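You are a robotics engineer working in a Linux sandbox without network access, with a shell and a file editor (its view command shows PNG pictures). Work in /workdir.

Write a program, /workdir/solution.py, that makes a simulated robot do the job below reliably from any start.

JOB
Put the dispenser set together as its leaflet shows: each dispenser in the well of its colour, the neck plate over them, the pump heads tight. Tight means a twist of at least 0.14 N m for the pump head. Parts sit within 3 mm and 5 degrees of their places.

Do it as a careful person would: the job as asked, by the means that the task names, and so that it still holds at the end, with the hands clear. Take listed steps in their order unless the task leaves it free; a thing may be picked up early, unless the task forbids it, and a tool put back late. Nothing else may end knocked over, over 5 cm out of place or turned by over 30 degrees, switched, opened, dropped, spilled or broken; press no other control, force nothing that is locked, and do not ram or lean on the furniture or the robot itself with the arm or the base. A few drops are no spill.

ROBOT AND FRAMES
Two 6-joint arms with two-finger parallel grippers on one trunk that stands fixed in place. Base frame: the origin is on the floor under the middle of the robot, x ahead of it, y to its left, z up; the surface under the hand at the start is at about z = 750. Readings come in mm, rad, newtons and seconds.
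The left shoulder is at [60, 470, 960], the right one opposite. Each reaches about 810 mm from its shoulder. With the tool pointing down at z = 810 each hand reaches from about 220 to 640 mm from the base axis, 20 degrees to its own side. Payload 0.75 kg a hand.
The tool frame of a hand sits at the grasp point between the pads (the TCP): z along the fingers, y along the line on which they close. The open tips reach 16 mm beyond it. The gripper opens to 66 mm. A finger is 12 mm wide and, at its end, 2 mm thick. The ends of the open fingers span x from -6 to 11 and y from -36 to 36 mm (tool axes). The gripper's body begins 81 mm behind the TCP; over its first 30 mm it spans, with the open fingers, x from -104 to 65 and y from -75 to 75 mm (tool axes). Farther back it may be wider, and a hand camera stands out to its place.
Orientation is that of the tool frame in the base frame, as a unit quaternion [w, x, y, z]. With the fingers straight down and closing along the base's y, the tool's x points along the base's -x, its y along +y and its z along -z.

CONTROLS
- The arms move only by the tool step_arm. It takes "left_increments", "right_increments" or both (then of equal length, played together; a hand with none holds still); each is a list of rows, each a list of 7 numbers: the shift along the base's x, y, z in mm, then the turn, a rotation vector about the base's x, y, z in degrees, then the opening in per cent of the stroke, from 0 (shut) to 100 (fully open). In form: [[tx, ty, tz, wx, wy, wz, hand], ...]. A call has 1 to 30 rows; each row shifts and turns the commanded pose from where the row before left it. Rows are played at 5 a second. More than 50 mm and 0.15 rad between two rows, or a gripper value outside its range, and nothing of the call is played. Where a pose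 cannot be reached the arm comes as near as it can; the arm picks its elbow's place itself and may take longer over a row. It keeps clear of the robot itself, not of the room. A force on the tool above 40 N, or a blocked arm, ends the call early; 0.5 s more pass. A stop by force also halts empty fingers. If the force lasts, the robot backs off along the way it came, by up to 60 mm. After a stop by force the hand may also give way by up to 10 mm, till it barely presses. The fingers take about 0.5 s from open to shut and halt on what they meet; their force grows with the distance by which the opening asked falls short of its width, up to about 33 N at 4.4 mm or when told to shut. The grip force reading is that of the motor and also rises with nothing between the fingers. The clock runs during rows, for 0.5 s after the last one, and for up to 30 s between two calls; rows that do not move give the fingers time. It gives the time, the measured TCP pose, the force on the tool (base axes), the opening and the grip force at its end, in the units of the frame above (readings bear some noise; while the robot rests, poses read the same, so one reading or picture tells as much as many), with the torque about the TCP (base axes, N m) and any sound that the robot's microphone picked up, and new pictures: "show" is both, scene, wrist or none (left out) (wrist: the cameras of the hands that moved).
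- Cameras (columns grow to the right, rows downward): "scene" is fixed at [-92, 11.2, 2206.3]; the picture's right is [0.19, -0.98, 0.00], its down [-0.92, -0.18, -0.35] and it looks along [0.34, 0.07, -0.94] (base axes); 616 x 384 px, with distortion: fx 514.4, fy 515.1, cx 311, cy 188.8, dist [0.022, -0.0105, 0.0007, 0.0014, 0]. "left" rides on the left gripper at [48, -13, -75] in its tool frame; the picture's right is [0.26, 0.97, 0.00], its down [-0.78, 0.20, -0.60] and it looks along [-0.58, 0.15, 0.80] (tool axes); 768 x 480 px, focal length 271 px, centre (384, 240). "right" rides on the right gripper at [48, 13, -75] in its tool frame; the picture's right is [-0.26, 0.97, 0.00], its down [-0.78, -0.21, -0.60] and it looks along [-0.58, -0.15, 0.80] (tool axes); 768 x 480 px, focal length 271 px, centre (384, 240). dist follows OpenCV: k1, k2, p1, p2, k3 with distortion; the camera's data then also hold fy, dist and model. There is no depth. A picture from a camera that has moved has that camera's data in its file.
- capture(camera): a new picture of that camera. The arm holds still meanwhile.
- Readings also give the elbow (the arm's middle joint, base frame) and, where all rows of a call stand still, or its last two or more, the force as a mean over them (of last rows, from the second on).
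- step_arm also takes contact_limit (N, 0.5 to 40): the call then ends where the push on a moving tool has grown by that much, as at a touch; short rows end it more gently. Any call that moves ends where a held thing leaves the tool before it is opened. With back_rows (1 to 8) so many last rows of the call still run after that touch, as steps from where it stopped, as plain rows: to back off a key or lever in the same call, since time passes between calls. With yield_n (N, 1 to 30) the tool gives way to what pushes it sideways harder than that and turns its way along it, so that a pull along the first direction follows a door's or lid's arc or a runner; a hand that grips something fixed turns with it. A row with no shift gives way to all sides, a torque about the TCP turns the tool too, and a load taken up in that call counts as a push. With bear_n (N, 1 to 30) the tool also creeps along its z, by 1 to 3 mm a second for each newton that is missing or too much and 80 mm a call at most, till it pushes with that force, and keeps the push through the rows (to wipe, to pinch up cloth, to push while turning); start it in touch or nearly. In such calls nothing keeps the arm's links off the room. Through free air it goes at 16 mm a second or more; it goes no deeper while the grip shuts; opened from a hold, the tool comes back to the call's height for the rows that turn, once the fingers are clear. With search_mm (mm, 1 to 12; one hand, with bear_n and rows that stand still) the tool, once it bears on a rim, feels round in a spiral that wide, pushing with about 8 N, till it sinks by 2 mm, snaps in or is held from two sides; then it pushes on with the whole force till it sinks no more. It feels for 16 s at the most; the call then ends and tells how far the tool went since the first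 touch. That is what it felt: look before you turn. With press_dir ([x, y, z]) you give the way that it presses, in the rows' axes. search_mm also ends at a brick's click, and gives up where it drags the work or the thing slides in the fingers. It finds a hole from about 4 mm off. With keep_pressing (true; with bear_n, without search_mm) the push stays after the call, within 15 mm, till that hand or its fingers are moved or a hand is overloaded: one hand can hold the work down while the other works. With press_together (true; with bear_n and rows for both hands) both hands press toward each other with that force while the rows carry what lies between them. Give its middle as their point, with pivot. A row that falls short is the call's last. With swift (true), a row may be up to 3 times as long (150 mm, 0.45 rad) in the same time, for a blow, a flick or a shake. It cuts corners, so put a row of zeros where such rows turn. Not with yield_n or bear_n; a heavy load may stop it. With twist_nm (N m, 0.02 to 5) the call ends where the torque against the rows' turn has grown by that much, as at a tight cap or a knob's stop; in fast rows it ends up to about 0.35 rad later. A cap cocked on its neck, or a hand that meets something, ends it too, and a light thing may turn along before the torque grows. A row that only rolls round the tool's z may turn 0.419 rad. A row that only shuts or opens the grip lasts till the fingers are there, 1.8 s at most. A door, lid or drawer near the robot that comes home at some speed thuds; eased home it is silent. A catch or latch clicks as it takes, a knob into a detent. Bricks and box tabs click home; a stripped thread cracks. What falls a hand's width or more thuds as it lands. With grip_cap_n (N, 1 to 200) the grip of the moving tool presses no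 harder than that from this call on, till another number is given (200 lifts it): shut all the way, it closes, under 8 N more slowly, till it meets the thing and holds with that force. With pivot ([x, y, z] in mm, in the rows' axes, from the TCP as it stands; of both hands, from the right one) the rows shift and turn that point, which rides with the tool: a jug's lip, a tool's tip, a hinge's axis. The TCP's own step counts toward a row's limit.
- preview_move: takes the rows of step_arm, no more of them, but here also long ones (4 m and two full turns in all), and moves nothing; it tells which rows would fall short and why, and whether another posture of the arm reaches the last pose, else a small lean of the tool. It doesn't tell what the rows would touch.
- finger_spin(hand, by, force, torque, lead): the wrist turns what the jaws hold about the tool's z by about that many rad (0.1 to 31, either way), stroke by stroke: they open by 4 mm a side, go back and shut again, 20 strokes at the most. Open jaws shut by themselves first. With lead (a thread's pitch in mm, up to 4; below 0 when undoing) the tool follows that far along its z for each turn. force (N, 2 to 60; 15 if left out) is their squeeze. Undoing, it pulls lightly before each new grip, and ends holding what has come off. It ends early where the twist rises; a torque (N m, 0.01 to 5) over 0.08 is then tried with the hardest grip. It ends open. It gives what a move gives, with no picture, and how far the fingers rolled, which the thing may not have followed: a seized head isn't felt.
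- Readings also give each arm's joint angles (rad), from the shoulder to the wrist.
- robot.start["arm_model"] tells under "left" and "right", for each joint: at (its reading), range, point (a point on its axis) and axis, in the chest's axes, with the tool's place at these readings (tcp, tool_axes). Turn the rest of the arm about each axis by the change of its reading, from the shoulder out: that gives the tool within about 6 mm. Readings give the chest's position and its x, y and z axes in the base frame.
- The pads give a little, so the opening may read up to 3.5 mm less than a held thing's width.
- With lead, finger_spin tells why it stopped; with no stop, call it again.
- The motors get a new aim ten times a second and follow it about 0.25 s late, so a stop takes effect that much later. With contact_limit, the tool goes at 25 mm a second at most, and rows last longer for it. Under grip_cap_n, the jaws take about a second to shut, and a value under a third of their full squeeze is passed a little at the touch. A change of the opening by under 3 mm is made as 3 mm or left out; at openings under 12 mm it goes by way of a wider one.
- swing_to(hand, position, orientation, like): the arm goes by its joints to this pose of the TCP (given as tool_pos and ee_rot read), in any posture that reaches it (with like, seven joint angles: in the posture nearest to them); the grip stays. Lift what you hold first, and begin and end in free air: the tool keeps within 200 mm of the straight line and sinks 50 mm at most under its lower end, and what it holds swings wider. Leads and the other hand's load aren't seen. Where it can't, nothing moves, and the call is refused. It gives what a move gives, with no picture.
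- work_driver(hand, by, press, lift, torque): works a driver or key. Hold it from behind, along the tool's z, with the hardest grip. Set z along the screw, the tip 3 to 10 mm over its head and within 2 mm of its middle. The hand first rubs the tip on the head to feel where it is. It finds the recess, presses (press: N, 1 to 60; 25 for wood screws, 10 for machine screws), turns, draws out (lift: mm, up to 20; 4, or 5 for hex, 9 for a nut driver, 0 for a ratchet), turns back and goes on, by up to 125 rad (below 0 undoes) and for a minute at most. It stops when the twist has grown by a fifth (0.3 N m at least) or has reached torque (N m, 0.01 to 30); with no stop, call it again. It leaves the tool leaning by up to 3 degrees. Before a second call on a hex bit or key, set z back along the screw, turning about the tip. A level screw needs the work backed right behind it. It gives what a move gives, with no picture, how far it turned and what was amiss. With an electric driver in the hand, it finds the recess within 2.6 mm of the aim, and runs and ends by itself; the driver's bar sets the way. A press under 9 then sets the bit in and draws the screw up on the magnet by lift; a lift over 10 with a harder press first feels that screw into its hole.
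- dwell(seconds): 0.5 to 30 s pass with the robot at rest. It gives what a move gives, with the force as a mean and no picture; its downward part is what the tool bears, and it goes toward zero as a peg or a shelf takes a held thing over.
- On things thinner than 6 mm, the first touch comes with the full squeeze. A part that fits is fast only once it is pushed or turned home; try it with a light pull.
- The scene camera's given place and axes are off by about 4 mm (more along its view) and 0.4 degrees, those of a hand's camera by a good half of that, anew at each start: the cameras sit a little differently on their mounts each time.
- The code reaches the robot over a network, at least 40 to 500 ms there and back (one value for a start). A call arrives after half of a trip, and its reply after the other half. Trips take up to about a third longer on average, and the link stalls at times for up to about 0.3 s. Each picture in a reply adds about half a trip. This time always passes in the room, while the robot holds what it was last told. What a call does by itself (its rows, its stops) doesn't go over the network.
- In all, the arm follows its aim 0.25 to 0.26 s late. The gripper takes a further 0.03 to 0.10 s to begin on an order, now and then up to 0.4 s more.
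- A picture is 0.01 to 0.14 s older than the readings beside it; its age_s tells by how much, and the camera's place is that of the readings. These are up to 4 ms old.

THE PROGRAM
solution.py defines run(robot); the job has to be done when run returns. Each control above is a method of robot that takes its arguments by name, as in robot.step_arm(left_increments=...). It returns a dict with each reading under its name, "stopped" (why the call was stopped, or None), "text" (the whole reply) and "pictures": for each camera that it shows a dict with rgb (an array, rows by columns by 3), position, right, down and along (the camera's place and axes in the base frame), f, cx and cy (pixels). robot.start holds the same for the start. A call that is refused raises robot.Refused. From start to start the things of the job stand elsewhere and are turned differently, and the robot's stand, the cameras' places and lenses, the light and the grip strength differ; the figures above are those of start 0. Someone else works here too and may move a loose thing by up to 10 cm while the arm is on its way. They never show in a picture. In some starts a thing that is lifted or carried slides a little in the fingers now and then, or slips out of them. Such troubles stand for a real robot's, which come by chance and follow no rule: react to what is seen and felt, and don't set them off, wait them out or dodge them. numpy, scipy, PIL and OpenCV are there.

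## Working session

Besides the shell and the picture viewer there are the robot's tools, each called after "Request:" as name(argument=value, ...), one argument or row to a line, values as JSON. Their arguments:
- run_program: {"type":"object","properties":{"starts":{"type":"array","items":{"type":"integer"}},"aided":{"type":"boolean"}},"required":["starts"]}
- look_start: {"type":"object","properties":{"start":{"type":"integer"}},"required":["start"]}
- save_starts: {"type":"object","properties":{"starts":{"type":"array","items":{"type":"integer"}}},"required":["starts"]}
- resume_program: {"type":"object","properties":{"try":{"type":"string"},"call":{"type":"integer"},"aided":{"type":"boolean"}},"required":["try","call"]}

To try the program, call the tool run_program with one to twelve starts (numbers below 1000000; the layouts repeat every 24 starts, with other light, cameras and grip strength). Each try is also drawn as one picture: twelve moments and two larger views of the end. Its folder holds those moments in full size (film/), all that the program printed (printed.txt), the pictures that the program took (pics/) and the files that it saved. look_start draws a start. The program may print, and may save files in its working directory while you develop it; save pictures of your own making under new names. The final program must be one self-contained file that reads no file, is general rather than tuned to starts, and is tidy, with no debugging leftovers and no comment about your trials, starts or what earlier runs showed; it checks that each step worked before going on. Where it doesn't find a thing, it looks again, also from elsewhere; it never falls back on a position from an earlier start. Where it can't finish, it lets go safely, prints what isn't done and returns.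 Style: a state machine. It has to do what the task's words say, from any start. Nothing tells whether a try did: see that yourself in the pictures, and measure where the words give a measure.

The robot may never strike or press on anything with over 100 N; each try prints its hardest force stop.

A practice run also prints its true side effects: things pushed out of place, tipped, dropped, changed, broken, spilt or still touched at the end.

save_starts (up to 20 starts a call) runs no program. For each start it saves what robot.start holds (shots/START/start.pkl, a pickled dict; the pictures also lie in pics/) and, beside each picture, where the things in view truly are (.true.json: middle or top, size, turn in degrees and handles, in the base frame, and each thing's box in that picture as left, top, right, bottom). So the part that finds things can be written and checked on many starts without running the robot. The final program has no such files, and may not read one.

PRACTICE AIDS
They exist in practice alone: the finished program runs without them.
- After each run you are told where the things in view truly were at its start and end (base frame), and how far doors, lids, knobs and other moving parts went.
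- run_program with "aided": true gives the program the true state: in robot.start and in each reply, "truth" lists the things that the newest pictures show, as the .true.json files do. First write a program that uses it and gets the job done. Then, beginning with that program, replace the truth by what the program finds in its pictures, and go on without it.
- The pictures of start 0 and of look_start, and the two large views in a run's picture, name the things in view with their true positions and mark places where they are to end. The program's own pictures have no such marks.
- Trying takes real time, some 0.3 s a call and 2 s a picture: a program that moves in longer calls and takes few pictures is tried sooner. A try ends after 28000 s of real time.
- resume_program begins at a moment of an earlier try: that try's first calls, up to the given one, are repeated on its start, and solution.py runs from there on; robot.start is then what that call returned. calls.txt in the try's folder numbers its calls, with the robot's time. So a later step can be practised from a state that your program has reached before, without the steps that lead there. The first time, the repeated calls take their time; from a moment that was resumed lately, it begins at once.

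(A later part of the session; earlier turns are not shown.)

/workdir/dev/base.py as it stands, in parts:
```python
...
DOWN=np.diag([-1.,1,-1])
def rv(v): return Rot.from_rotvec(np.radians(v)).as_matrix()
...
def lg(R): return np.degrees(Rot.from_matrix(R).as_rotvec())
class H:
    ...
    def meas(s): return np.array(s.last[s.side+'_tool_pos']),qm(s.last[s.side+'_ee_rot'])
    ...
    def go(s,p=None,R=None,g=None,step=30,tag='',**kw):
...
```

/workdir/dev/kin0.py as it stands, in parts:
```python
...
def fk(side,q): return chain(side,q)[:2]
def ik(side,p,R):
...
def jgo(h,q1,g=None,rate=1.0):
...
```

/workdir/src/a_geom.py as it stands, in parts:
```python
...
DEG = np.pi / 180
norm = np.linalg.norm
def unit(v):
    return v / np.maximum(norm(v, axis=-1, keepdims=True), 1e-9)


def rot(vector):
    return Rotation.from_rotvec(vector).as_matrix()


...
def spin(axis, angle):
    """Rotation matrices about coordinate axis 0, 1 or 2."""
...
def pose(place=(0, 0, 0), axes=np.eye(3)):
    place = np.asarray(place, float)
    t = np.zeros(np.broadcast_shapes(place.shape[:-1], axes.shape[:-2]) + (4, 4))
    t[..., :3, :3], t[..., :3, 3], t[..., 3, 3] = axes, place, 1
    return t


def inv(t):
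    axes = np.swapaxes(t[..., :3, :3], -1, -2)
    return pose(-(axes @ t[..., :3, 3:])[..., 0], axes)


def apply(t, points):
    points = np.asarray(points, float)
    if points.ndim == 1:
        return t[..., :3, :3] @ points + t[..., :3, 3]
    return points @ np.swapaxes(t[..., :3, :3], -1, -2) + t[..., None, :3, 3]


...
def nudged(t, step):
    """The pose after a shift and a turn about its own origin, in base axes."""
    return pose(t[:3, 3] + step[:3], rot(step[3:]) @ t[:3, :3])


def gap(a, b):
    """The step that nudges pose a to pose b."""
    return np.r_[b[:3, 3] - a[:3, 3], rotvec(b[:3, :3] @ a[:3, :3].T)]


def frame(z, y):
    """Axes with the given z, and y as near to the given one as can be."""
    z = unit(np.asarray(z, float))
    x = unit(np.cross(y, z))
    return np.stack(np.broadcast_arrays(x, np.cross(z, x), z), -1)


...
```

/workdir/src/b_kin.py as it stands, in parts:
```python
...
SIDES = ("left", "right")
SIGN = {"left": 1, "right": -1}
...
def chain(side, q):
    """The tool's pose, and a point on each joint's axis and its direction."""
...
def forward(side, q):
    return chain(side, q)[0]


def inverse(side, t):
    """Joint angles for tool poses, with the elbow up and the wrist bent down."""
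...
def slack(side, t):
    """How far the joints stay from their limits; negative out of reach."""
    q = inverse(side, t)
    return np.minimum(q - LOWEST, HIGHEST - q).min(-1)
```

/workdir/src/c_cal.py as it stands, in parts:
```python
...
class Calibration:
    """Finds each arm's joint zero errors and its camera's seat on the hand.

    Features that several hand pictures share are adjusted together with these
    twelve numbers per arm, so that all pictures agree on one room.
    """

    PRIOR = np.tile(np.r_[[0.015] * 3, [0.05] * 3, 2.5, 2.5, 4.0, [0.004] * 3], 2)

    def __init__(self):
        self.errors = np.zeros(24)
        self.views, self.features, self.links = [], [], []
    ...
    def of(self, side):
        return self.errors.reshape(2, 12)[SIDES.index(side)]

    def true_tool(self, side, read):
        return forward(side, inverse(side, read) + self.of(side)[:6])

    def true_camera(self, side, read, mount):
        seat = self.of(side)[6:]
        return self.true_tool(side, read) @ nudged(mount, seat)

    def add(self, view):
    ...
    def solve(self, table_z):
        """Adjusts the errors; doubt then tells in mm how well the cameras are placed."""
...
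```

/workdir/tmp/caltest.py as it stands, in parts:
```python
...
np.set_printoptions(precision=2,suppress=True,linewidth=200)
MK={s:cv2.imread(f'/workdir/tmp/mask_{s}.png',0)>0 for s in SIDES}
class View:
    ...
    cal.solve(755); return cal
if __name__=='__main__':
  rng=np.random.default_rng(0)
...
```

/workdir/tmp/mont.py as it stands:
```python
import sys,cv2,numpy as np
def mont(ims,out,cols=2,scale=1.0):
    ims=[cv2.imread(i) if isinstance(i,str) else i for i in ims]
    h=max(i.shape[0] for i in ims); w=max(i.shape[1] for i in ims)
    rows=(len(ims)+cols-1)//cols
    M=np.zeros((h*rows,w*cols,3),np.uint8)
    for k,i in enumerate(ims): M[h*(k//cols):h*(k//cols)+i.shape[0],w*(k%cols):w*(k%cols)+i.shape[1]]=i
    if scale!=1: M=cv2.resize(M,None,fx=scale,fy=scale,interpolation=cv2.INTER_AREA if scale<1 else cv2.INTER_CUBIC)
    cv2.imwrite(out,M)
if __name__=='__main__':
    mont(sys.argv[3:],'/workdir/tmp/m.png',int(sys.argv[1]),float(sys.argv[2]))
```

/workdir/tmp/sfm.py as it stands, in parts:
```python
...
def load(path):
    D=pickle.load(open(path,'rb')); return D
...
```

```bash
cd /workdir; cat > tmp/meas.py <<'E'
exec(open('/workdir/tmp/caltest.py').read().split("if __name__")[0])
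import sys; sys.path.insert(0,'/workdir/tmp')
from mont import mont
cal=Calibration(); cal.errors=pickle.load(open('/workdir/runs/005_start0/err.pkl','rb'))
def v4(n):
    d=pickle.load(open(f'/workdir/runs/004_start0/{n}.pkl','rb')); return View(dict(pic=d['pictures']['left'],side='left',read=d['prev']),cal)
def proj(v,P):
    L=apply(inv(v.camera),P); return L[...,:2]/L[...,2:]*v.f+v.centre
def rect(v,o,ex,ey,w,h,k,grid=10):
    a,b=np.meshgrid(np.arange(-w/2,w/2,1/k),np.arange(-h/2,h/2,1/k))
    uv=proj(v,np.array(o)+a[...,None]*ex+b[...,None]*ey).astype('f4')
    im=cv2.remap(v.rgb,uv[...,0],uv[...,1],cv2.INTER_CUBIC)[...,::-1]; im=(255*(im/255.)**.6).astype('u1').copy(); g=im.copy()
    for t in np.arange(-1000,1000,grid):
        x=int((t+w/2)*k); y=int((t+h/2)*k)
        cv2.line(g,(x,0),(x,9999),(0,255,255)); cv2.line(g,(0,y),(9999,y),(0,255,255))
    im=cv2.addWeighted(im,.75,g,.25,0)
    for t in np.arange(-1000,1000,grid):
        cv2.putText(im,str(t),(int((t+w/2)*k),10),0,.35,(0,255,255)); cv2.putText(im,str(t),(0,int((t+h/2)*k)),0,.35,(0,255,255))
    return im
if __name__=='__main__':
    d=rot(Z*-74*DEG)@X; pd=rot(Z*69*DEG)@rot(Y*-4*DEG)@X
    pd=rot(Z*54*DEG)@rot(Y*-4*DEG)@X
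    mont([rect(v4('g'),[483,2,800],Y,X,110,70,7),rect(v4('e'),[398,153,870],rot(Z*25*DEG)@Y,rot(Z*25*DEG)@X,110,70,7),
      rect(v4('h'),[396,3,766]-d*40,-d,np.cross(Z,d),110,70,7),rect(v4('h'),[363,-84,773],pd,unit(np.cross(pd,Z)),110,70,7)],'/workdir/tmp/m.png',2)
E
python3 tmp/meas.py
```

```text
(no output)
```

View /workdir/tmp/m.png

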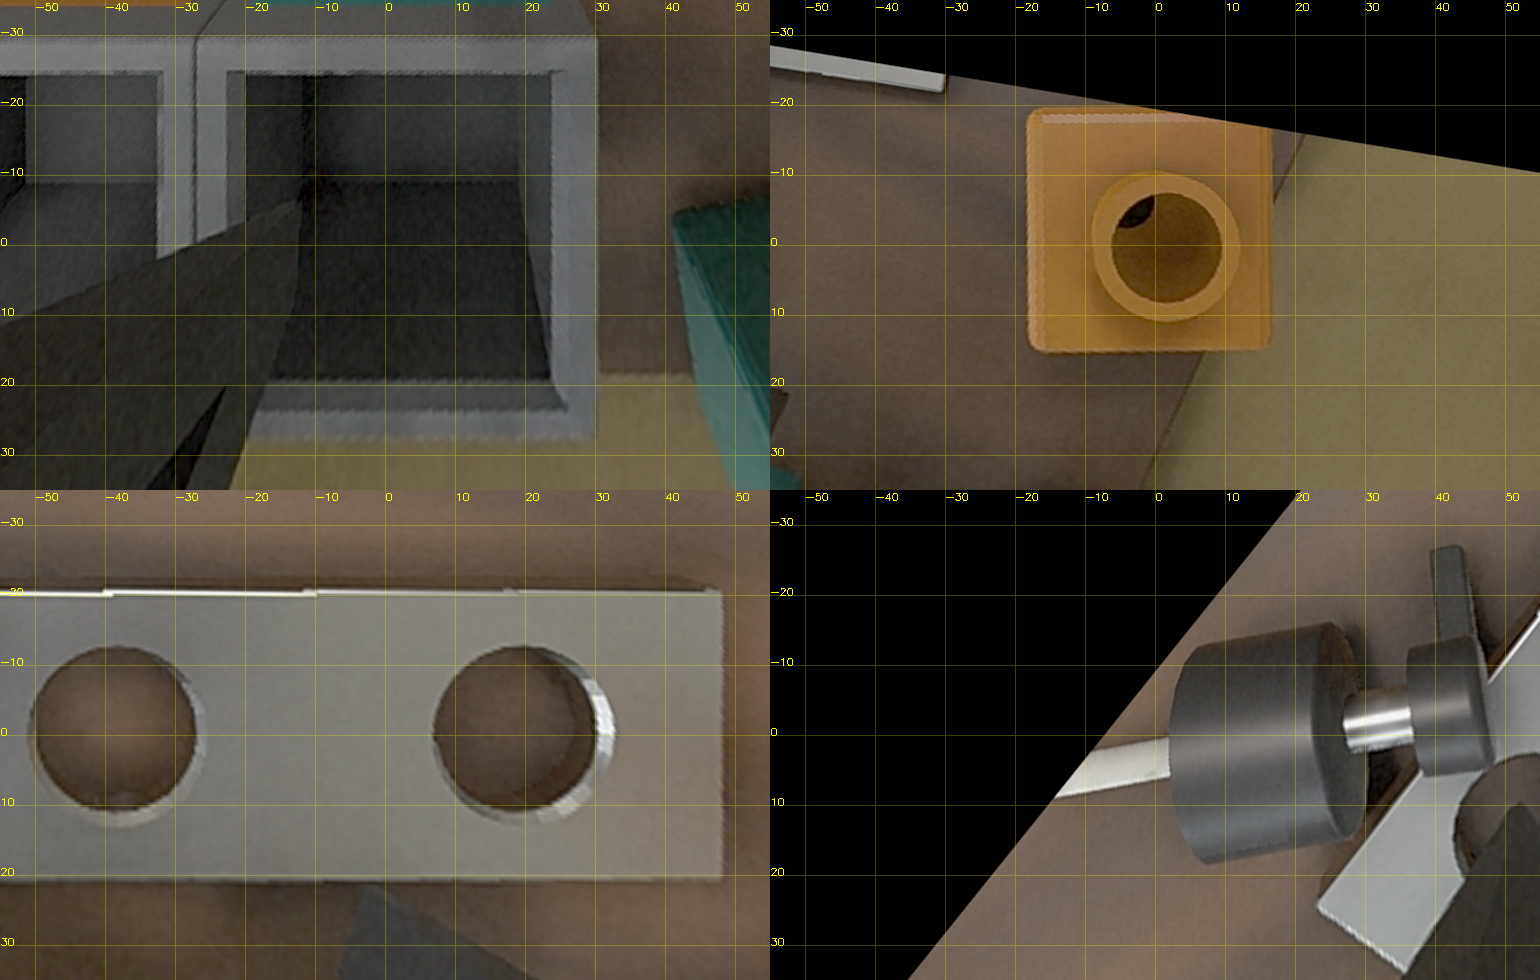

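```bash
cd /workdir
cat dev/base.py dev/kin0.py > solution.py; cat >> solution.py <<'E'
def run(robot):
    Hs={s:H(robot,s) for s in ('left','right')}; out=[]
    park={'left':[280,420,1080],'right':[280,-420,1080]}
    for s in Hs: jgo(Hs[s],ik(s,np.array(park[s]),DOWN))
    for s,p,R in [('right',[380,-20,900],rv([0,0,50])@DOWN),('right',[330,-200,880],rv([0,-40,0])@DOWN)]:
        h=Hs[s]; q=ik(s,np.array(p,float),R); jgo(h,q); rec=[]
        for a in np.r_[np.arange(0,36,4),np.arange(36,-36,-4),np.arange(-36,13,4)]:
            jgo(h,q+a/1000); rec.append((q+a/1000,h.last))
        for k in range(4):
            rows=[];P=(h.p,h.R); sg=(-1)**k
            for i,a in enumerate(np.linspace(1,0,14)):
                for _ in range(2):
                    N=fk(s,q+sg*a*(-1)**i*np.array([8,22,-16,12,12,12])/1000); rows.append([*map(float,N[0]-P[0]),*map(float,lg(N[1]@P[1].T)),100]); P=N
            h.last=robot.step_arm(right_increments=rows); h.p,h.R=P; rec.append((q,h.last))
        h.last=robot.dwell(seconds=5); rec.append((q,h.last))
        out.append(rec)
    pickle.dump(out,open('id.pkl','wb'))
E
```

```text
(no output)
```

Request:
run_program(
  starts=[0],
  aided=true,
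)

```text
start 0: the program ran to its end; ended at 146 s after 94 calls; force stops 0; side effects: none; picture: runs/006_start0/film.png
truly, at the start (base frame, mm): dispenser caddy middle [483.0, -56.0, 779.0], turned -90.0 degrees; shampoo dispenser middle [536.0, 84.0, 814.0], turned -171.0 degrees; shower gel dispenser middle [398.0, 153.0, 814.0], turned 25.0 degrees; body lotion dispenser middle [514.0, 177.0, 814.0], turned -18.0 degrees; neck plate middle [396.0, 3.0, 762.0], turned -74.0 degrees; pump head middle [398.0, -330.0, 760.0], turned -110.0 degrees; pump head middle [363.0, -84.0, 770.0], turned 159.0 degrees; pump head middle [524.0, -306.0, 769.0], turned 160.0 degrees; work board middle [438.0, -56.0, 785.0], turned -90.0 degrees
truly, at the end (base frame, mm): dispenser caddy middle [483.0, -56.0, 779.0], turned -90.0 degrees; shampoo dispenser middle [536.0, 84.0, 814.0], turned -171.0 degrees; shower gel dispenser middle [398.0, 153.0, 814.0], turned 25.0 degrees; body lotion dispenser middle [514.0, 177.0, 814.0], turned -18.0 degrees; neck plate middle [396.0, 3.0, 762.0], turned -74.0 degrees; pump head middle [398.0, -330.0, 760.0], turned -110.0 degrees; pump head middle [363.0, -84.0, 770.0], turned 159.0 degrees; pump head middle [524.0, -306.0, 769.0], turned 160.0 degrees; work board middle [438.0, -56.0, 785.0], turned -90.0 degrees; blue towel middle [437.0, -462.0, 771.0], its own corners [[443.0, -417.0, 753.0], [511.0, -529.0, 753.0], [442.0, -580.0, 758.0], [334.0, -377.0, 754.0]], 29% lying open; yellow t-shirt middle [423.0, 524.0, 784.0], its own corners (two of the hem, then the upper outer ends) [[327.0, 492.0, 753.0], [419.0, 489.0, 751.0], [492.0, 452.0, 754.0], [389.0, 619.0, 751.0]], the middle of its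 top edge [518.0, 564.0, 761.0], 23% lying open; white box middle [712.0, -200.0, 825.0], turned -93.0 degrees; dispenser set leaflet middle [642.0, 448.0, 883.0], turned -89.0 degrees
```

```bash
cd /workdir; cat > tmp/id.py <<'E'
import pickle,glob
for m in 'a_geom b_kin'.split(): exec(open(f'/workdir/src/{m}.py').read())
np.set_printoptions(precision=2,suppress=True,linewidth=200)
for rec in pickle.load(open(sorted(glob.glob('/workdir/runs/*/id.pkl'))[-1],'rb')):
    q0=rec[0][0]; C=[];M=[];T=[]
    for q,r in rec:
        t=pose(r['right_tool_pos'],Rotation.from_quat(r['right_ee_rot'],scalar_first=True).as_matrix()); qm=np.delete(r['right_joint angles'],2)
        _,pts,ax=chain('right',qm); T.append(np.cross(ax,t[:3,3]-pts)@r['right_contact_force']/1000+ax@r['right_ft_torque']); C.append(q-q0); M.append(qm-q0)
    C,M,T=map(np.array,(C,M,T))
    print('cmd',*np.round(C[:,0]*1000).astype(int))
    for j in range(6):
        k=np.polyfit((M-C)[:,j],T[:,j],1)
        print(j+1,*np.round(M[:,j]*1000).astype(int),'| K',k,(T[:,j]-np.polyval(k,(M-C)[:,j])).std().round(2))
E
python3 tmp/id.py
```

```text
cmd 0 4 8 12 16 20 24 28 32 36 32 28 24 20 16 12 8 4 0 -4 -8 -12 -16 -20 -24 -28 -32 -36 -32 -28 -24 -20 -16 -12 -8 -4 0 4 8 12 0 0 0 0 0
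1 -9 -7 0 0 7 10 16 17 23 26 26 26 19 17 14 10 7 0 -2 -7 -11 -16 -19 -23 -28 -31 -35 -42 -42 -38 -31 -30 -24 -21 -18 -14 -7 -5 0 3 -7 -5 -5 -9 -9 | K [35.61  0.28] 0.25
2 -8 -6 -3 -1 6 11 13 16 20 22 23 23 23 23 23 23 23 23 23 13 13 15 6 2 -5 -5 -5 -12 -13 -13 -13 -13 -13 -13 -13 -12 -12 -3 -3 6 6 6 4 8 8 | K [45.69  0.17] 0.66
3 17 17 17 23 24 28 37 40 43 56 56 45 45 35 28 28 26 17 14 12 9 -2 -2 -2 -7 -11 -19 -19 -21 -21 -12 -11 -11 0 0 0 10 12 17 17 14 12 12 14 14 | K [30.42 -0.16] 1.1
4 16 19 19 28 31 35 35 40 44 49 49 44 42 37 31 26 23 23 19 16 9 7 5 -3 -5 -7 -12 -16 -16 -12 -12 -7 -3 2 7 10 14 17 19 23 17 17 14 16 16 | K [24.88 -0.38] 0.1
5 6 4 6 6 11 18 20 22 29 25 29 30 25 24 18 18 11 6 6 -8 -8 -6 -13 -20 -27 -25 -25 -29 -34 -29 -27 -17 -13 -18 -6 -4 -6 4 4 15 -3 1 1 1 1 | K [60.15  0.05] 0.84
6 -5 -7 2 2 7 13 18 19 25 30 30 23 16 14 13 9 6 -1 -5 -10 -12 -17 -22 -24 -29 -33 -36 -43 -43 -40 -33 -29 -24 -21 -17 -15 -8 -5 -1 4 -7 -7 -7 -7 -7 | K [4.98 0.03] 0.02
cmd 0 4 8 12 16 20 24 28 32 36 32 28 24 20 16 12 8 4 0 -4 -8 -12 -16 -20 -24 -28 -32 -36 -32 -28 -24 -20 -16 -12 -8 -4 0 4 8 12 0 0 0 0 0
1 -6 -2 3 10 15 15 20 27 33 34 34 29 29 24 22 15 8 6 3 -2 -4 -11 -13 -18 -22 -29 -30 -36 -36 -32 -30 -23 -23 -18 -13 -9 -4 -1 6 8 1 -1 -1 1 1 | K [-0.07  0.  ] 0.27
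2 -7 -7 -7 -7 -7 -5 0 2 5 11 11 11 11 11 11 7 0 0 -3 -9 -10 -17 -19 -24 -28 -35 -35 -38 -40 -40 -40 -40 -40 -35 -31 -28 -26 -23 -17 -16 -14 -16 -16 -12 -12 | K [81.64  1.35] 0.25
3 7 12 17 19 28 33 33 38 42 47 47 47 40 40 38 33 31 26 17 17 14 8 0 0 -4 -7 -14 -16 -16 -16 -16 -12 -6 -6 0 3 8 15 19 19 15 15 17 15 15 | K [132.06  -1.89] 0.4
4 -1 -1 -1 8 4 16 20 22 22 25 36 25 29 15 13 13 13 -1 1 1 -12 -10 -8 -20 -20 -33 -31 -40 -38 -31 -24 -27 -26 -19 -17 -6 -6 -6 -5 11 -10 -5 -3 -5 -5 | K [28.7  0.1] 0.18
5 -4 -4 -4 7 7 10 17 23 28 30 31 24 24 17 17 14 3 3 2 -7 -7 -18 -18 -21 -26 -35 -35 -42 -44 -35 -33 -30 -28 -21 -18 -12 -7 -5 0 3 -4 -4 -4 -5 -5 | K [ 9.95 -0.04] 0.2
6 -13 -6 1 2 18 11 20 23 29 34 20 20 11 15 13 8 1 1 -8 -12 -12 -22 -33 -22 -36 -36 -43 -38 -45 -38 -36 -24 -20 -22 -8 -15 -12 6 11 -3 2 -3 -8 -6 -6 | K [1.28 0.02] 0.03
```

```bash
cd /workdir; cat dev/base.py dev/kin0.py > solution.py; cat >> solution.py <<'E'
H.rep=lambda s,tag='':None
def run(robot):
    Hs={s:H(robot,s) for s in ('left','right')}; out=[]; f=open('log.txt','w')
    park={'left':[280,420,1080],'right':[280,-420,1080]}
    for s in Hs: jgo(Hs[s],ik(s,np.array(park[s]),DOWN))
    s='right'; h=Hs[s]; p=np.array([380,-20,900.]); R=rv([0,0,50])@DOWN
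    jgo(h,ik(s,p,R))
    for d in ([.58,.815,0],[-.815,.58,0],[0,0,1]):
        d=np.array(d); rec=[]
        A=np.r_[np.arange(0,8,.5),np.arange(8,-6,-.5)]
        for a in A:
            h.go(p+d*a); rec.append(h.meas()[0]-p)
        print('dir',d,file=f); print(*A,file=f)
        for e in ([.58,.815,0],[-.815,.58,0],[0,0,1]): print(*np.round(np.array(rec)@e,1),file=f)
    rng=np.random.default_rng(0)
    for k in range(8):
        t=p+rng.uniform(-30,0,3); Rt=rv([0,0,rng.uniform(0,90)])@rv([0,-45*(k%2),0])@DOWN; jgo(h,ik(s,t,Rt)); L=[]
        for i in range(8):
            e=h.meas()[0]-t; w=lg(h.meas()[1]@Rt.T); L.append('%.1f,%.1f,%.1f/%.1f'%(*e,np.linalg.norm(w)))
            h.go(h.p-e*.8,rv(-w*.6)@h.R)
        print(*L,file=f)
    f.close()
E
```

```text
(no output)
```

Request:
run_program(
  starts=[0],
  aided=true,
)

```text
start 0: the program ran to its end; ended at 208 s after 207 calls; force stops 0; side effects: none; picture: runs/007_start0/film.png
truly, at the start (base frame, mm): dispenser caddy middle [483.0, -56.0, 779.0], turned -90.0 degrees; shampoo dispenser middle [536.0, 84.0, 814.0], turned -171.0 degrees; shower gel dispenser middle [398.0, 153.0, 814.0], turned 25.0 degrees; body lotion dispenser middle [514.0, 177.0, 814.0], turned -18.0 degrees; neck plate middle [396.0, 3.0, 762.0], turned -74.0 degrees; pump head middle [398.0, -330.0, 760.0], turned -110.0 degrees; pump head middle [363.0, -84.0, 770.0], turned 159.0 degrees; pump head middle [524.0, -306.0, 769.0], turned 160.0 degrees; work board middle [438.0, -56.0, 785.0], turned -90.0 degrees
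truly, at the end (base frame, mm): dispenser caddy middle [483.0, -56.0, 779.0], turned -90.0 degrees; shampoo dispenser middle [536.0, 84.0, 814.0], turned -171.0 degrees; shower gel dispenser middle [398.0, 153.0, 814.0], turned 25.0 degrees; body lotion dispenser middle [514.0, 177.0, 814.0], turned -18.0 degrees; neck plate middle [396.0, 3.0, 762.0], turned -74.0 degrees; pump head middle [398.0, -330.0, 760.0], turned -110.0 degrees; pump head middle [363.0, -84.0, 770.0], turned 159.0 degrees; pump head middle [524.0, -306.0, 769.0], turned 160.0 degrees; work board middle [438.0, -56.0, 785.0], turned -90.0 degrees; yellow t-shirt middle [423.0, 524.0, 784.0], its own corners (two of the hem, then the upper outer ends) [[327.0, 492.0, 753.0], [419.0, 489.0, 751.0], [492.0, 452.0, 754.0], [389.0, 619.0, 751.0]], the middle of its top edge [518.0, 564.0, 761.0], 23% lying open; white box middle [712.0, -200.0, 825.0], turned -93.0 degrees; dispenser set leaflet middle [642.0, 448.0, 883.0], turned -89.0 degrees; blue towel middle [437.0, -462.0, 771.0], its own corners [[443.0, -417.0, 753.0], [511.0, -529.0, 753.0], [442.0, -580.0, 758.0], [334.0, -377.0, 754.0]], 29% lying open
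```

```bash
cd /workdir; cat $(ls -d runs/*/ | tail -1)log.txt
```

```text
dir [0.58 0.81 0.  ]
0.0 0.5 1.0 1.5 2.0 2.5 3.0 3.5 4.0 4.5 5.0 5.5 6.0 6.5 7.0 7.5 8.0 7.5 7.0 6.5 6.0 5.5 5.0 4.5 4.0 3.5 3.0 2.5 2.0 1.5 1.0 0.5 0.0 -0.5 -1.0 -1.5 -2.0 -2.5 -3.0 -3.5 -4.0 -4.5 -5.0 -5.5
-4.4 -4.4 -3.3 -1.2 -1.2 -0.8 -0.6 -0.2 1.1 1.1 1.1 1.7 2.8 2.8 4.0 4.0 4.5 4.5 4.5 4.5 4.5 4.5 3.1 2.7 2.2 1.3 0.5 0.5 -0.9 -0.9 -1.9 -1.9 -3.1 -3.2 -3.5 -3.9 -4.5 -4.9 -5.3 -5.7 -6.4 -6.8 -8.4 -8.4
-2.0 -2.0 -2.0 -2.0 -2.0 -1.9 -1.9 -2.0 -1.8 -1.8 -1.8 -1.7 -2.0 -2.0 -2.0 -2.0 -2.0 -2.0 -2.0 -2.0 -2.0 -2.0 -1.7 -2.0 -1.7 -1.9 -2.0 -2.0 -2.0 -2.0 -2.0 -2.0 -2.0 -2.0 -2.0 -2.0 -2.0 -2.0 -1.8 -1.8 -1.9 -1.9 -1.6 -1.6
-0.4 -0.4 -0.8 -0.8 -0.8 -1.3 -1.2 -1.3 -1.1 -1.1 -1.1 -1.0 -0.8 -0.8 -1.4 -1.4 -1.2 -1.2 -1.2 -1.2 -1.2 -1.2 -4.8 -5.2 -6.5 -8.3 -10.3 -10.3 -13.1 -13.1 -13.9 -13.9 -13.7 -14.2 -13.6 -14.0 -14.0 -13.5 -14.3 -13.8 -14.0 -13.8 -13.9 -13.9
dir [-0.81  0.58  0.  ]
0.0 0.5 1.0 1.5 2.0 2.5 3.0 3.5 4.0 4.5 5.0 5.5 6.0 6.5 7.0 7.5 8.0 7.5 7.0 6.5 6.0 5.5 5.0 4.5 4.0 3.5 3.0 2.5 2.0 1.5 1.0 0.5 0.0 -0.5 -1.0 -1.5 -2.0 -2.5 -3.0 -3.5 -4.0 -4.5 -5.0 -5.5
-4.0 -3.7 -3.7 -3.8 -3.8 -3.8 -3.9 -3.8 -3.8 -4.0 -3.1 -3.1 -2.9 -2.9 -3.1 -3.1 -3.1 -3.1 -3.1 -3.1 -3.1 -3.1 -3.1 -3.1 -3.1 -3.1 -3.1 -2.9 -3.0 -2.9 -2.9 -2.9 -3.0 -3.0 -2.6 -2.6 -2.6 -2.8 -2.8 -2.8 -2.7 -2.7 -2.6 -2.6
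-1.8 -1.8 -1.0 -0.2 -0.2 0.5 1.4 2.4 2.4 3.3 3.7 3.7 4.6 4.8 5.9 6.1 6.1 6.1 6.1 6.1 6.1 6.1 6.1 6.1 6.1 6.1 6.1 4.4 4.4 3.4 3.2 2.9 2.0 2.0 0.7 0.4 0.1 0.1 -1.6 -1.6 -2.1 -3.1 -3.4 -3.4
-4.2 -3.9 -4.0 -4.1 -4.1 -4.0 -4.1 -4.0 -4.0 -4.3 -2.6 -2.6 -2.5 -2.5 -2.5 -2.5 -2.5 -2.5 -2.5 -2.5 -2.5 -2.5 -2.5 -2.5 -2.5 -2.5 -2.5 -2.5 -2.5 -2.5 -2.5 -2.5 -2.5 -2.5 -2.3 -2.3 -2.3 -2.0 -2.1 -2.1 -2.1 -2.2 -2.2 -2.2
dir [0 0 1]
0.0 0.5 1.0 1.5 2.0 2.5 3.0 3.5 4.0 4.5 5.0 5.5 6.0 6.5 7.0 7.5 8.0 7.5 7.0 6.5 6.0 5.5 5.0 4.5 4.0 3.5 3.0 2.5 2.0 1.5 1.0 0.5 0.0 -0.5 -1.0 -1.5 -2.0 -2.5 -3.0 -3.5 -4.0 -4.5 -5.0 -5.5
-2.6 -2.7 -2.7 -2.7 -3.4 -3.4 -3.3 -3.3 -3.3 -3.3 -3.3 -3.3 -3.2 -3.2 -3.2 -3.2 -3.8 -3.8 -3.8 -3.8 -3.8 -3.8 -3.5 -3.5 -2.6 -2.6 -2.0 -2.0 -1.8 -1.8 -1.5 -1.5 -1.4 -1.9 -1.9 -1.7 -1.3 -1.2 -1.2 -1.3 -1.8 -1.8 -1.8 -1.3
-2.7 -2.2 -1.3 -1.3 -1.3 -1.3 -1.5 -1.5 -1.4 -1.4 -1.4 -1.4 -1.4 -1.4 -1.3 -1.3 -1.4 -1.4 -1.4 -1.4 -1.4 -1.4 -1.4 -1.4 -1.4 -1.4 -1.4 -1.4 -1.5 -1.5 -1.2 -1.2 -1.2 -1.2 -1.2 -1.2 -1.1 -1.2 -1.2 -1.4 -1.6 -1.6 -1.6 -1.6
-2.2 -2.1 -2.1 -2.1 -2.0 -2.0 -1.6 -1.4 -0.5 0.1 0.1 0.8 1.6 1.6 1.6 1.6 1.6 1.6 1.6 1.6 1.6 1.6 1.6 1.6 1.6 1.6 1.7 1.7 1.7 1.7 1.0 1.0 1.0 -0.6 -0.7 -0.7 -0.7 -0.7 -0.7 -2.1 -3.7 -4.0 -4.0 -4.0
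-1.7,-3.2,-11.6/1.1 -2.0,-3.3,-6.4/0.8 -0.6,-0.2,0.1/0.5 1.5,2.0,2.0/0.5 1.8,0.8,1.6/0.4 -0.2,-0.3,-0.4/0.3 -0.8,-0.1,-0.4/0.3 -1.4,-0.7,-0.4/0.3
-3.2,-0.5,-10.4/2.2 0.9,-1.9,-1.8/0.8 0.2,-1.2,-2.2/0.6 0.2,-0.1,0.3/0.3 0.2,-0.1,0.3/0.3 0.9,0.0,1.0/0.2 -0.7,0.3,-0.1/0.3 -0.7,0.2,-0.1/0.4
-0.9,-3.7,-1.3/0.3 -0.0,-1.5,-0.4/0.3 -0.2,-0.5,0.2/0.3 0.3,0.7,0.5/0.2 0.1,1.0,0.2/0.4 0.2,1.2,-1.7/0.2 -0.4,0.2,-3.1/0.4 -1.1,0.3,-4.0/0.3
0.3,-3.8,-9.2/1.1 -0.8,-2.6,-5.0/0.8 -1.6,-2.3,-3.4/0.6 -0.0,-0.0,0.0/0.1 -0.4,-0.1,-0.1/0.2 -0.3,0.3,0.3/0.2 -0.1,0.6,0.9/0.2 -0.2,1.1,0.8/0.3
-3.2,-3.0,-1.2/0.6 -1.4,-0.4,-0.6/0.6 0.6,-0.9,-0.2/0.5 1.0,-0.6,0.3/0.4 1.5,1.8,0.4/0.4 0.8,0.9,-2.3/0.3 0.5,-0.2,-2.9/0.1 -0.5,-0.8,-2.8/0.3
-2.9,-0.3,-8.7/2.2 0.9,-1.4,-2.0/0.8 2.0,-1.1,0.1/0.2 -0.8,-0.0,-0.0/0.3 -0.2,0.3,0.8/0.4 -0.4,0.7,0.9/0.5 -1.0,0.7,0.7/0.4 -0.9,0.6,0.7/0.4
-3.7,-1.9,-0.5/1.5 0.1,-0.6,0.2/1.2 3.4,0.3,-2.3/0.1 0.0,0.2,-5.1/0.5 -0.8,-0.2,-5.1/0.7 -0.3,-1.0,-2.6/0.5 -0.7,-1.6,-3.0/0.9 0.3,0.3,0.8/0.2
1.0,-3.0,-9.9/1.2 -0.9,-1.6,-3.1/0.6 -1.2,-0.9,-2.2/0.5 -1.2,-0.9,-1.3/0.4 -0.8,-1.2,-0.8/0.3 -0.1,0.6,1.3/0.4 0.3,0.3,1.4/0.3 2.1,1.0,3.4/0.9
```

```bash
cd /workdir; cat > tmp/pick.py <<'E'
exec(open('/workdir/tmp/caltest.py').read().split("if __name__")[0])
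rng=np.random.default_rng(2)
MT={s:pose([47.5,-12.4*SIGN[s],-75],Rotation.from_matrix([[.257*SIGN[s],-.776,-.576],[.967,.206*SIGN[s],.153*SIGN[s]],[0,-.596,.803]]).as_matrix()) for s in SIDES}
def mk(c,s):
    x,y,z,a,b,r=c; g=SIGN[s]; return pose([x,g*y,z],spin(2,g*a*DEG)@spin(1,-b*DEG)@spin(0,g*r*DEG)@DOWN)
G=np.stack(np.meshgrid(np.arange(210,661,25),np.arange(-400,451,25),[765]),-1).reshape(-1,3).astype(float)
def mot(s,T,p):
    _,pts,ax=chain(s,inverse(s,T)); t=np.zeros((6,2,12)); m=t[:,SIDES.index(s)]; m[:3,:6]=np.cross(ax,p-pts).T; m[3:,:6]=ax.T; m[:3,6:9]=m[3:,9:]=T[:3,:3]; return t
C=[];COV=[];INF=[]
while len(C)<2500:
    c=[rng.integers(24,54)*10,rng.integers(2,38)*10,rng.integers(97,106)*10,rng.integers(-14,8)*15,rng.integers(-5,6)*5,rng.integers(-5,6)*5]
    if c[0]>390 and c[1]>120 and c[2]<1050: continue
    if slack('left',mk(c,'left'))<.22: continue
    cov=np.zeros((len(G),5)); I=np.zeros((31,31))
    for s in SIDES:
        T=mk(c,s); cam=T@MT[s]; L=apply(inv(cam),G); uv=np.round(L[:,:2]/L[:,2:]*270.7+[384,240]).astype(int)
        ok=(L[:,2]>0)&(uv[:,0]>15)&(uv[:,0]<753)&(uv[:,1]>15)&(uv[:,1]<465); m=cv2.erode(MK[s].astype('u1'),np.ones((25,25)))>0; ok[ok]=m[uv[ok,1],uv[ok,0]]
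        d=cam[:3,3]-G; w=ok*(300/norm(d,axis=1))**2*(unit(d)[:,2]>.6); cov[:,4]+=w
        for k,e in enumerate([X,-X,Y,-Y]): cov[:,k]+=w*(unit(d)@e>.1)
        p=cam[:3,3]-[400,0,758]; A=np.c_[mot(s,T,cam[:3,3]).reshape(6,24),np.eye(6),np.r_[p,0,0,0]]; A[:3,27:30]=np.cross(np.eye(3),p).T
        A*=np.array([2,2,2,600,600,600])[:,None]*min(1,w.sum()/100); I+=A.T@A
    C.append(c);COV.append(cov);INF.append(I)
COV=np.array(COV);INF=np.array(INF); P=np.diag(np.r_[Calibration.PRIOR**-2,[1e-6]*7]); Wm=np.zeros((31,31))
for s in SIDES:
    for T in [pose([380,SIGN[s]*y,z],rot(Z*a*SIGN[s])@rot(Y*b)@DOWN) for y in (30,200) for z in (770,880) for a in (0,-1.5) for b in (0,-.8)]:
        t=mot(s,T,T[:3,3]); t[:,:,6:]=0; A=np.c_[t.reshape(6,24)[:3],np.zeros((3,7))]; Wm+=A.T@A/32
def cost(cov,I):
    a=(1/(1+cov[...,4])).mean(-1)*2+(1/(1+2*cov[...,:4])).mean((-1,-2)); b=np.sqrt(np.einsum('...ij,ji',np.linalg.inv(I+P),Wm)); return a+b*.35,a,b
S=list(range(10))
for it in range(40):
    k=it%10; o=S[:k]+S[k+1:]; S[k]=cost(COV[o].sum(0)+COV,INF[o].sum(0)+INF)[0].argmin()
print(cost(COV[S].sum(0),INF[S].sum(0)),cost(COV[:10].sum(0),INF[:10].sum(0)))
for i in sorted(S,key=lambda i:inverse('left',mk(C[i],'left'))[5]): print(tuple(map(int,C[i])),inverse('left',mk(C[i],'left')))
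E
python3 tmp/pick.py
```

```text
(np.float64(0.9322733170283806), np.float64(0.6988657094736804), np.float64(0.6668788787277149)) (np.float64(1.4407961324665255), np.float64(1.0232281030846144), np.float64(1.1930515125197463))
(510, 100, 970, 90, -25, -15) [-0.63  0.5   1.24 -0.22  0.94 -2.17]
(240, 30, 1000, 30, 25, -25) [-1.4   0.21  1.62  0.61  1.08 -2.05]
(390, 20, 970, 0, -25, -20) [-0.75  0.82  0.68 -0.55  1.68 -0.88]
(330, 180, 980, -15, -20, 20) [-0.87  0.48  1.24  0.1   1.91 -0.54]
(320, 300, 970, 15, -10, -20) [-0.34 -0.16  2.11 -0.42  1.16 -0.47]
(500, 320, 1050, 0, -20, -25) [-0.13  0.55  0.9  -0.51  1.93 -0.33]
(240, 350, 990, -120, -20, 20) [-1.01 -0.61  2.43  0.5   1.2   0.99]
(350, 370, 1020, -60, 15, -20) [-0.07 -0.09  1.87 -0.4   1.52  1.07]
(510, 260, 1050, -165, -20, -15) [-0.61  0.46  1.01  0.43  1.65  2.27]
(510, 100, 970, -210, -25, -10) [-0.78  0.56  1.12  0.31  1.1   2.75]
```

```bash
cd /workdir; cat > dev/rig0.py <<'E'
import pickle, time
np.set_printoptions(precision=2,suppress=True,linewidth=200)
LOG=None
def log(*a):
    global LOG
    LOG=LOG or open('log.txt','w'); print(*a,file=LOG,flush=True)
class View:
    def __init__(s,side,p,read,opening,cal):
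        s.side=side; s.rgb=p['rgb']; s.f=p['f']; s.centre=np.array([383.5,239.5]); s.read=read; s.opening=opening
        m=np.ones((480,768),'u1')
        for P in ([[0,205],[120,190],[296,158],[298,190],[135,480],[0,480]],[[462,225],[478,203],[620,295],[768,345],[768,480],[510,480]]):
            P=np.array(P)
            if side=='right': P[:,0]=768-P[:,0]
            cv2.fillPoly(m,[P],0)
        s.clear=cv2.erode(m,np.ones((41,41)))>0
        s.mount=inv(s.read)@pose(p['position'],Rotation.from_matrix(np.c_[p['right'],p['down'],p['along']]).as_matrix()); s.locate(cal)
    def locate(s,cal):
        s.tool=cal.true_tool(s.side,s.read); s.camera=cal.true_camera(s.side,s.read,s.mount)
    def project(v,P):
        L=apply(inv(v.camera),P); return L[...,:2]/L[...,2:]*v.f+v.centre
class Arm:
    def __init__(s,robot,side,cal):
        s.robot,s.side,s.cal=robot,side,cal; s.take(robot.start); s.aim=s.read; s.g=s.opening if s.reply[side+'_gripper_force']<3 else 0
    def take(s,r):
        s.reply=r; k=s.side; s.read=pose(r[k+'_tool_pos'],Rotation.from_quat(r[k+'_ee_rot'],scalar_first=True).as_matrix()); s.opening=r[k+'_opening']; s.force=np.array(r[k+'_contact_force']); s.torque=np.array(r[k+'_ft_torque'])
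    @property
    def tool(s): return s.cal.true_tool(s.side,s.read)
    def toread(s,T): return forward(s.side,inverse(s.side,T)-s.cal.of(s.side)[:6])
    def play(s,aims,**kw):
        for i in range(0,len(aims),30):
            part=aims[i:i+30]; rows=[[*map(float,gap(a,b)*[1,1,1,1/DEG,1/DEG,1/DEG]),float(min(100,s.g/.66))] for a,b in zip([s.aim,*part],part)]
            s.take(s.robot.step_arm(**{s.side+'_increments':rows},**kw)); s.aim=part[-1]
            if s.reply['stopped']: s.aim=s.read; log('  stopped:',s.reply['stopped']); return False
        return True
    def swing(s,T,rate=1.):
        q0,q1=inverse(s.side,s.aim),inverse(s.side,s.toread(T))
        if slack(s.side,T)<0: log('UNREACHABLE',q1)
        for n in itertools.count(2):
            P=forward(s.side,q0+np.outer((1-np.cos(np.linspace(0,np.pi,n+1)))/2,q1-q0)); g=np.array([gap(a,b) for a,b in zip(P,P[1:])])
            if norm(g[:,:3],axis=1).max()<45*rate and norm(g[:,3:],axis=1).max()<.14*rate: return s.play(P[1:])
    def line(s,T,step=10,**kw): return s.by(gap(s.read,s.toread(T)),step,**kw)
    def by(s,g,step=10,**kw):
        g=np.r_[g,0,0,0][:6]; n=int(max(1,np.ceil(norm(g[:3])/step),np.ceil(norm(g[3:])/.1)))
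        return s.play([nudged(s.aim,g*(i+1)/n) for i in range(n)],**kw)
    def settle(s,T,tol=1.,tz=1.5):
        for i in range(10):
            g=gap(s.read,s.toread(T))
            if norm(g[:2])<tol and abs(g[2])<tz and norm(g[3:])<.7*DEG*tol: break
            s.by(g*[.7,.7,.7,.6,.6,.6])
        log('  settled',i,g[:3],g[3:]/DEG)
    def grip(s,g,n=3,**kw): s.g=g; s.play([s.aim]*n,**kw)
    def look(s,name=None):
        r=s.robot.capture(camera=s.side); v=View(s.side,r['pictures'][s.side],s.read,s.opening,s.cal); v.truth=r.get('truth')
        if name: pickle.dump(v.__dict__,open(name+'.pkl','wb'))
        return v
    def rep(s,tag): log(tag,s.side[0],s.reply['time_s'],s.tool[:3,3],'lead',gap(s.read,s.aim)*[1,1,1,57,57,57],'F',s.force,'T',s.torque,'o',s.opening,s.reply[s.side+'_gripper_force'],s.reply.get('sound',''))
SURVEY=[(320,300,970,15,-10,-20),(240,30,1000,30,25,-25),(510,100,970,90,-25,-15),(390,20,970,0,-25,-20),(330,180,980,-15,-20,20),(510,100,970,-210,-25,-10),(510,260,1050,-165,-20,-15),(240,350,990,-120,-20,20),(350,370,1020,-60,15,-20),(500,320,1050,0,-20,-25)]
def mk(c,s):
    x,y,z,a,b,r=c; g=SIGN[s]; return pose([x,g*y,z],spin(2,g*a*DEG)@spin(1,-b*DEG)@spin(0,g*r*DEG)@DOWN)
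PARK=(280,440,1060,0,0,0)
def tr(v,*names):
    for t in v.truth:
        if any(n in t['name'] for n in names): log('   T',t['name'],t['centre'],t['yaw'],t['tilt'],{k:t[k] for k in t if k not in ('name','centre','size','yaw','tilt','foot_top_z')} or '')
E
cat src/a_geom.py src/b_kin.py src/c_cal.py dev/rig0.py > solution.py; cat >> solution.py <<'E'
def run(robot):
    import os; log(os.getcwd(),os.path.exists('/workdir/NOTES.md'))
    cal=Calibration(); A={s:Arm(robot,s,cal) for s in SIDES}
    for s in SIDES: A[s].swing(mk(PARK,s))
    for s in SIDES:
        for i,c in enumerate(SURVEY):
            A[s].swing(mk(c,s)); A[s].grip(66,1); cal.add(A[s].look(f's_{s}{i}'))
        A[s].swing(mk(PARK,s))
    cal.solve(755); log(cal.ninl,cal.doubt,[round(float(e),5) for e in cal.errors])
    L,R=A['left'],A['right']
    R.swing(pose([330,-130,1090],frame(rot(X*-8*DEG)@Y,-X*1.)@spin(2,0)))
    log(inverse('right',R.read))
    for i,a in enumerate((0,-90,-180,90)):
        L.swing(pose([330,170,1040],spin(2,a*DEG)@DOWN)); L.grip(66,1); R.grip(66,1); v=R.look(); v.other=L.tool; pickle.dump(v.__dict__,open(f'g{i}.pkl','wb'))
    for g in (44,30,21,0):
        L.grip(g); L.look(f'f{g}')
E
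python3 - <<'E'
exec(open('/workdir/solution.py').read())
for T in [pose([330,-130,1090],frame(rot(X*a*DEG)@Y,b*X)) for a in (-8,-25) for b in (1,-1)]: print(T[:3,0],inverse('right',T),slack('right',T))
E
```

```text
[-0.    0.14  0.99] [ 0.48 -0.06  2.13  1.69  1.08  1.07] 0.8300245189137707
[ 0.   -0.14 -0.99] [ 0.48 -0.06  2.13  1.69  1.08 -2.07] 0.8300245189137707
[-0.    0.42  0.91] [ 0.53 -0.11  1.98  1.24  0.97  1.49] 0.7194632673527951
[ 0.   -0.42 -0.91] [ 0.53 -0.11  1.98  1.24  0.97 -1.65] 0.7194632673527951
```

```bash
cd /workdir; sed -i 's/pose(\[330,170,1040\]/pose([330,60,1020]/' solution.py
```

```text
(no output)
```

Request:
run_program(
  starts=[18],
  aided=true,
)

```text
start 18: the program ran to its end; ended at 167 s after 92 calls; force stops 0; side effects: none; picture: runs/008_start18/film.png
truly, at the start (base frame, mm): dispenser caddy middle [397.0, 0.0, 779.0], turned -90.0 degrees; shampoo dispenser middle [314.0, 128.0, 814.0], turned 97.0 degrees; shower gel dispenser middle [254.0, 230.0, 814.0], turned -154.0 degrees; body lotion dispenser middle [393.0, 225.0, 814.0], turned -123.0 degrees; neck plate middle [280.0, -30.0, 762.0], turned -93.0 degrees; pump head middle [319.0, 39.0, 774.0], turned 169.0 degrees; pump head middle [236.0, -169.0, 770.0], turned 138.0 degrees; pump head middle [235.0, -110.0, 765.0], turned -113.0 degrees; work board middle [352.0, 0.0, 785.0], turned -90.0 degrees; white box middle [612.0, -150.0, 825.0], turned -93.0 degrees; blue towel middle [337.0, -412.0, 771.0], its own corners [[343.0, -367.0, 753.0], [411.0, -479.0, 753.0], [342.0, -530.0, 758.0], [234.0, -327.0, 754.0]], 29% lying open
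truly, at the end (base frame, mm): dispenser caddy middle [397.0, 0.0, 779.0], turned -90.0 degrees; shampoo dispenser middle [314.0, 128.0, 814.0], turned 97.0 degrees; shower gel dispenser middle [254.0, 230.0, 814.0], turned -154.0 degrees; body lotion dispenser middle [393.0, 225.0, 814.0], turned -123.0 degrees; neck plate middle [280.0, -30.0, 762.0], turned -93.0 degrees; pump head middle [319.0, 39.0, 774.0], turned 169.0 degrees; pump head middle [236.0, -169.0, 770.0], turned 138.0 degrees; pump head middle [235.0, -110.0, 765.0], turned -113.0 degrees; work board middle [352.0, 0.0, 785.0], turned -90.0 degrees; white box middle [612.0, -150.0, 825.0], turned -93.0 degrees; blue towel middle [337.0, -412.0, 771.0], its own corners [[343.0, -367.0, 753.0], [411.0, -479.0, 753.0], [342.0, -530.0, 758.0], [234.0, -327.0, 754.0]], 29% lying open
```

```bash
cd /workdir; D=$(ls -d runs/*/ | tail -1); cat ${D}log.txt; cat > tmp/m2.py <<'E'
for m in 'src/a_geom src/b_kin src/c_cal dev/rig0'.split(): exec(open(f'/workdir/{m}.py').read())
import sys; sys.path.insert(0,'/workdir/tmp')
from mont import mont
s=open('/workdir/tmp/meas.py').read(); exec(s[s.index('def proj'):s.index('if __name__==')])
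def lv(p):
    v=View.__new__(View); v.__dict__=pickle.load(open(p,'rb')); return v
E
python3 - <<E
exec(open('/workdir/tmp/m2.py').read())
ims=[]
for i in range(4):
    v=lv(f'$D/g{i}.pkl'); T=v.other; ims.append(rect(v,apply(T,[0,0,-100.]),T[:3,i%2],T[:3,2],260,260,3,20))
mont(ims[:3],'tmp/m.png',3,.8)
E
```

```text
/workdir/runs/008_start18 True
609 1.2858124927173342 [-0.02018, -0.00087, -0.00823, 0.04478, -0.00889, -0.01768, 1.43458, -2.85333, 1.01481, 0.00391, -0.00216, 0.00018, -0.01446, -0.00814, 0.00037, 0.03133, 0.00906, 0.00438, 2.50242, 1.85088, -1.17695, -0.0024, 0.00165, -0.00012]
[ 0.49 -0.05  2.12  1.64  1.09 -2.05]
```

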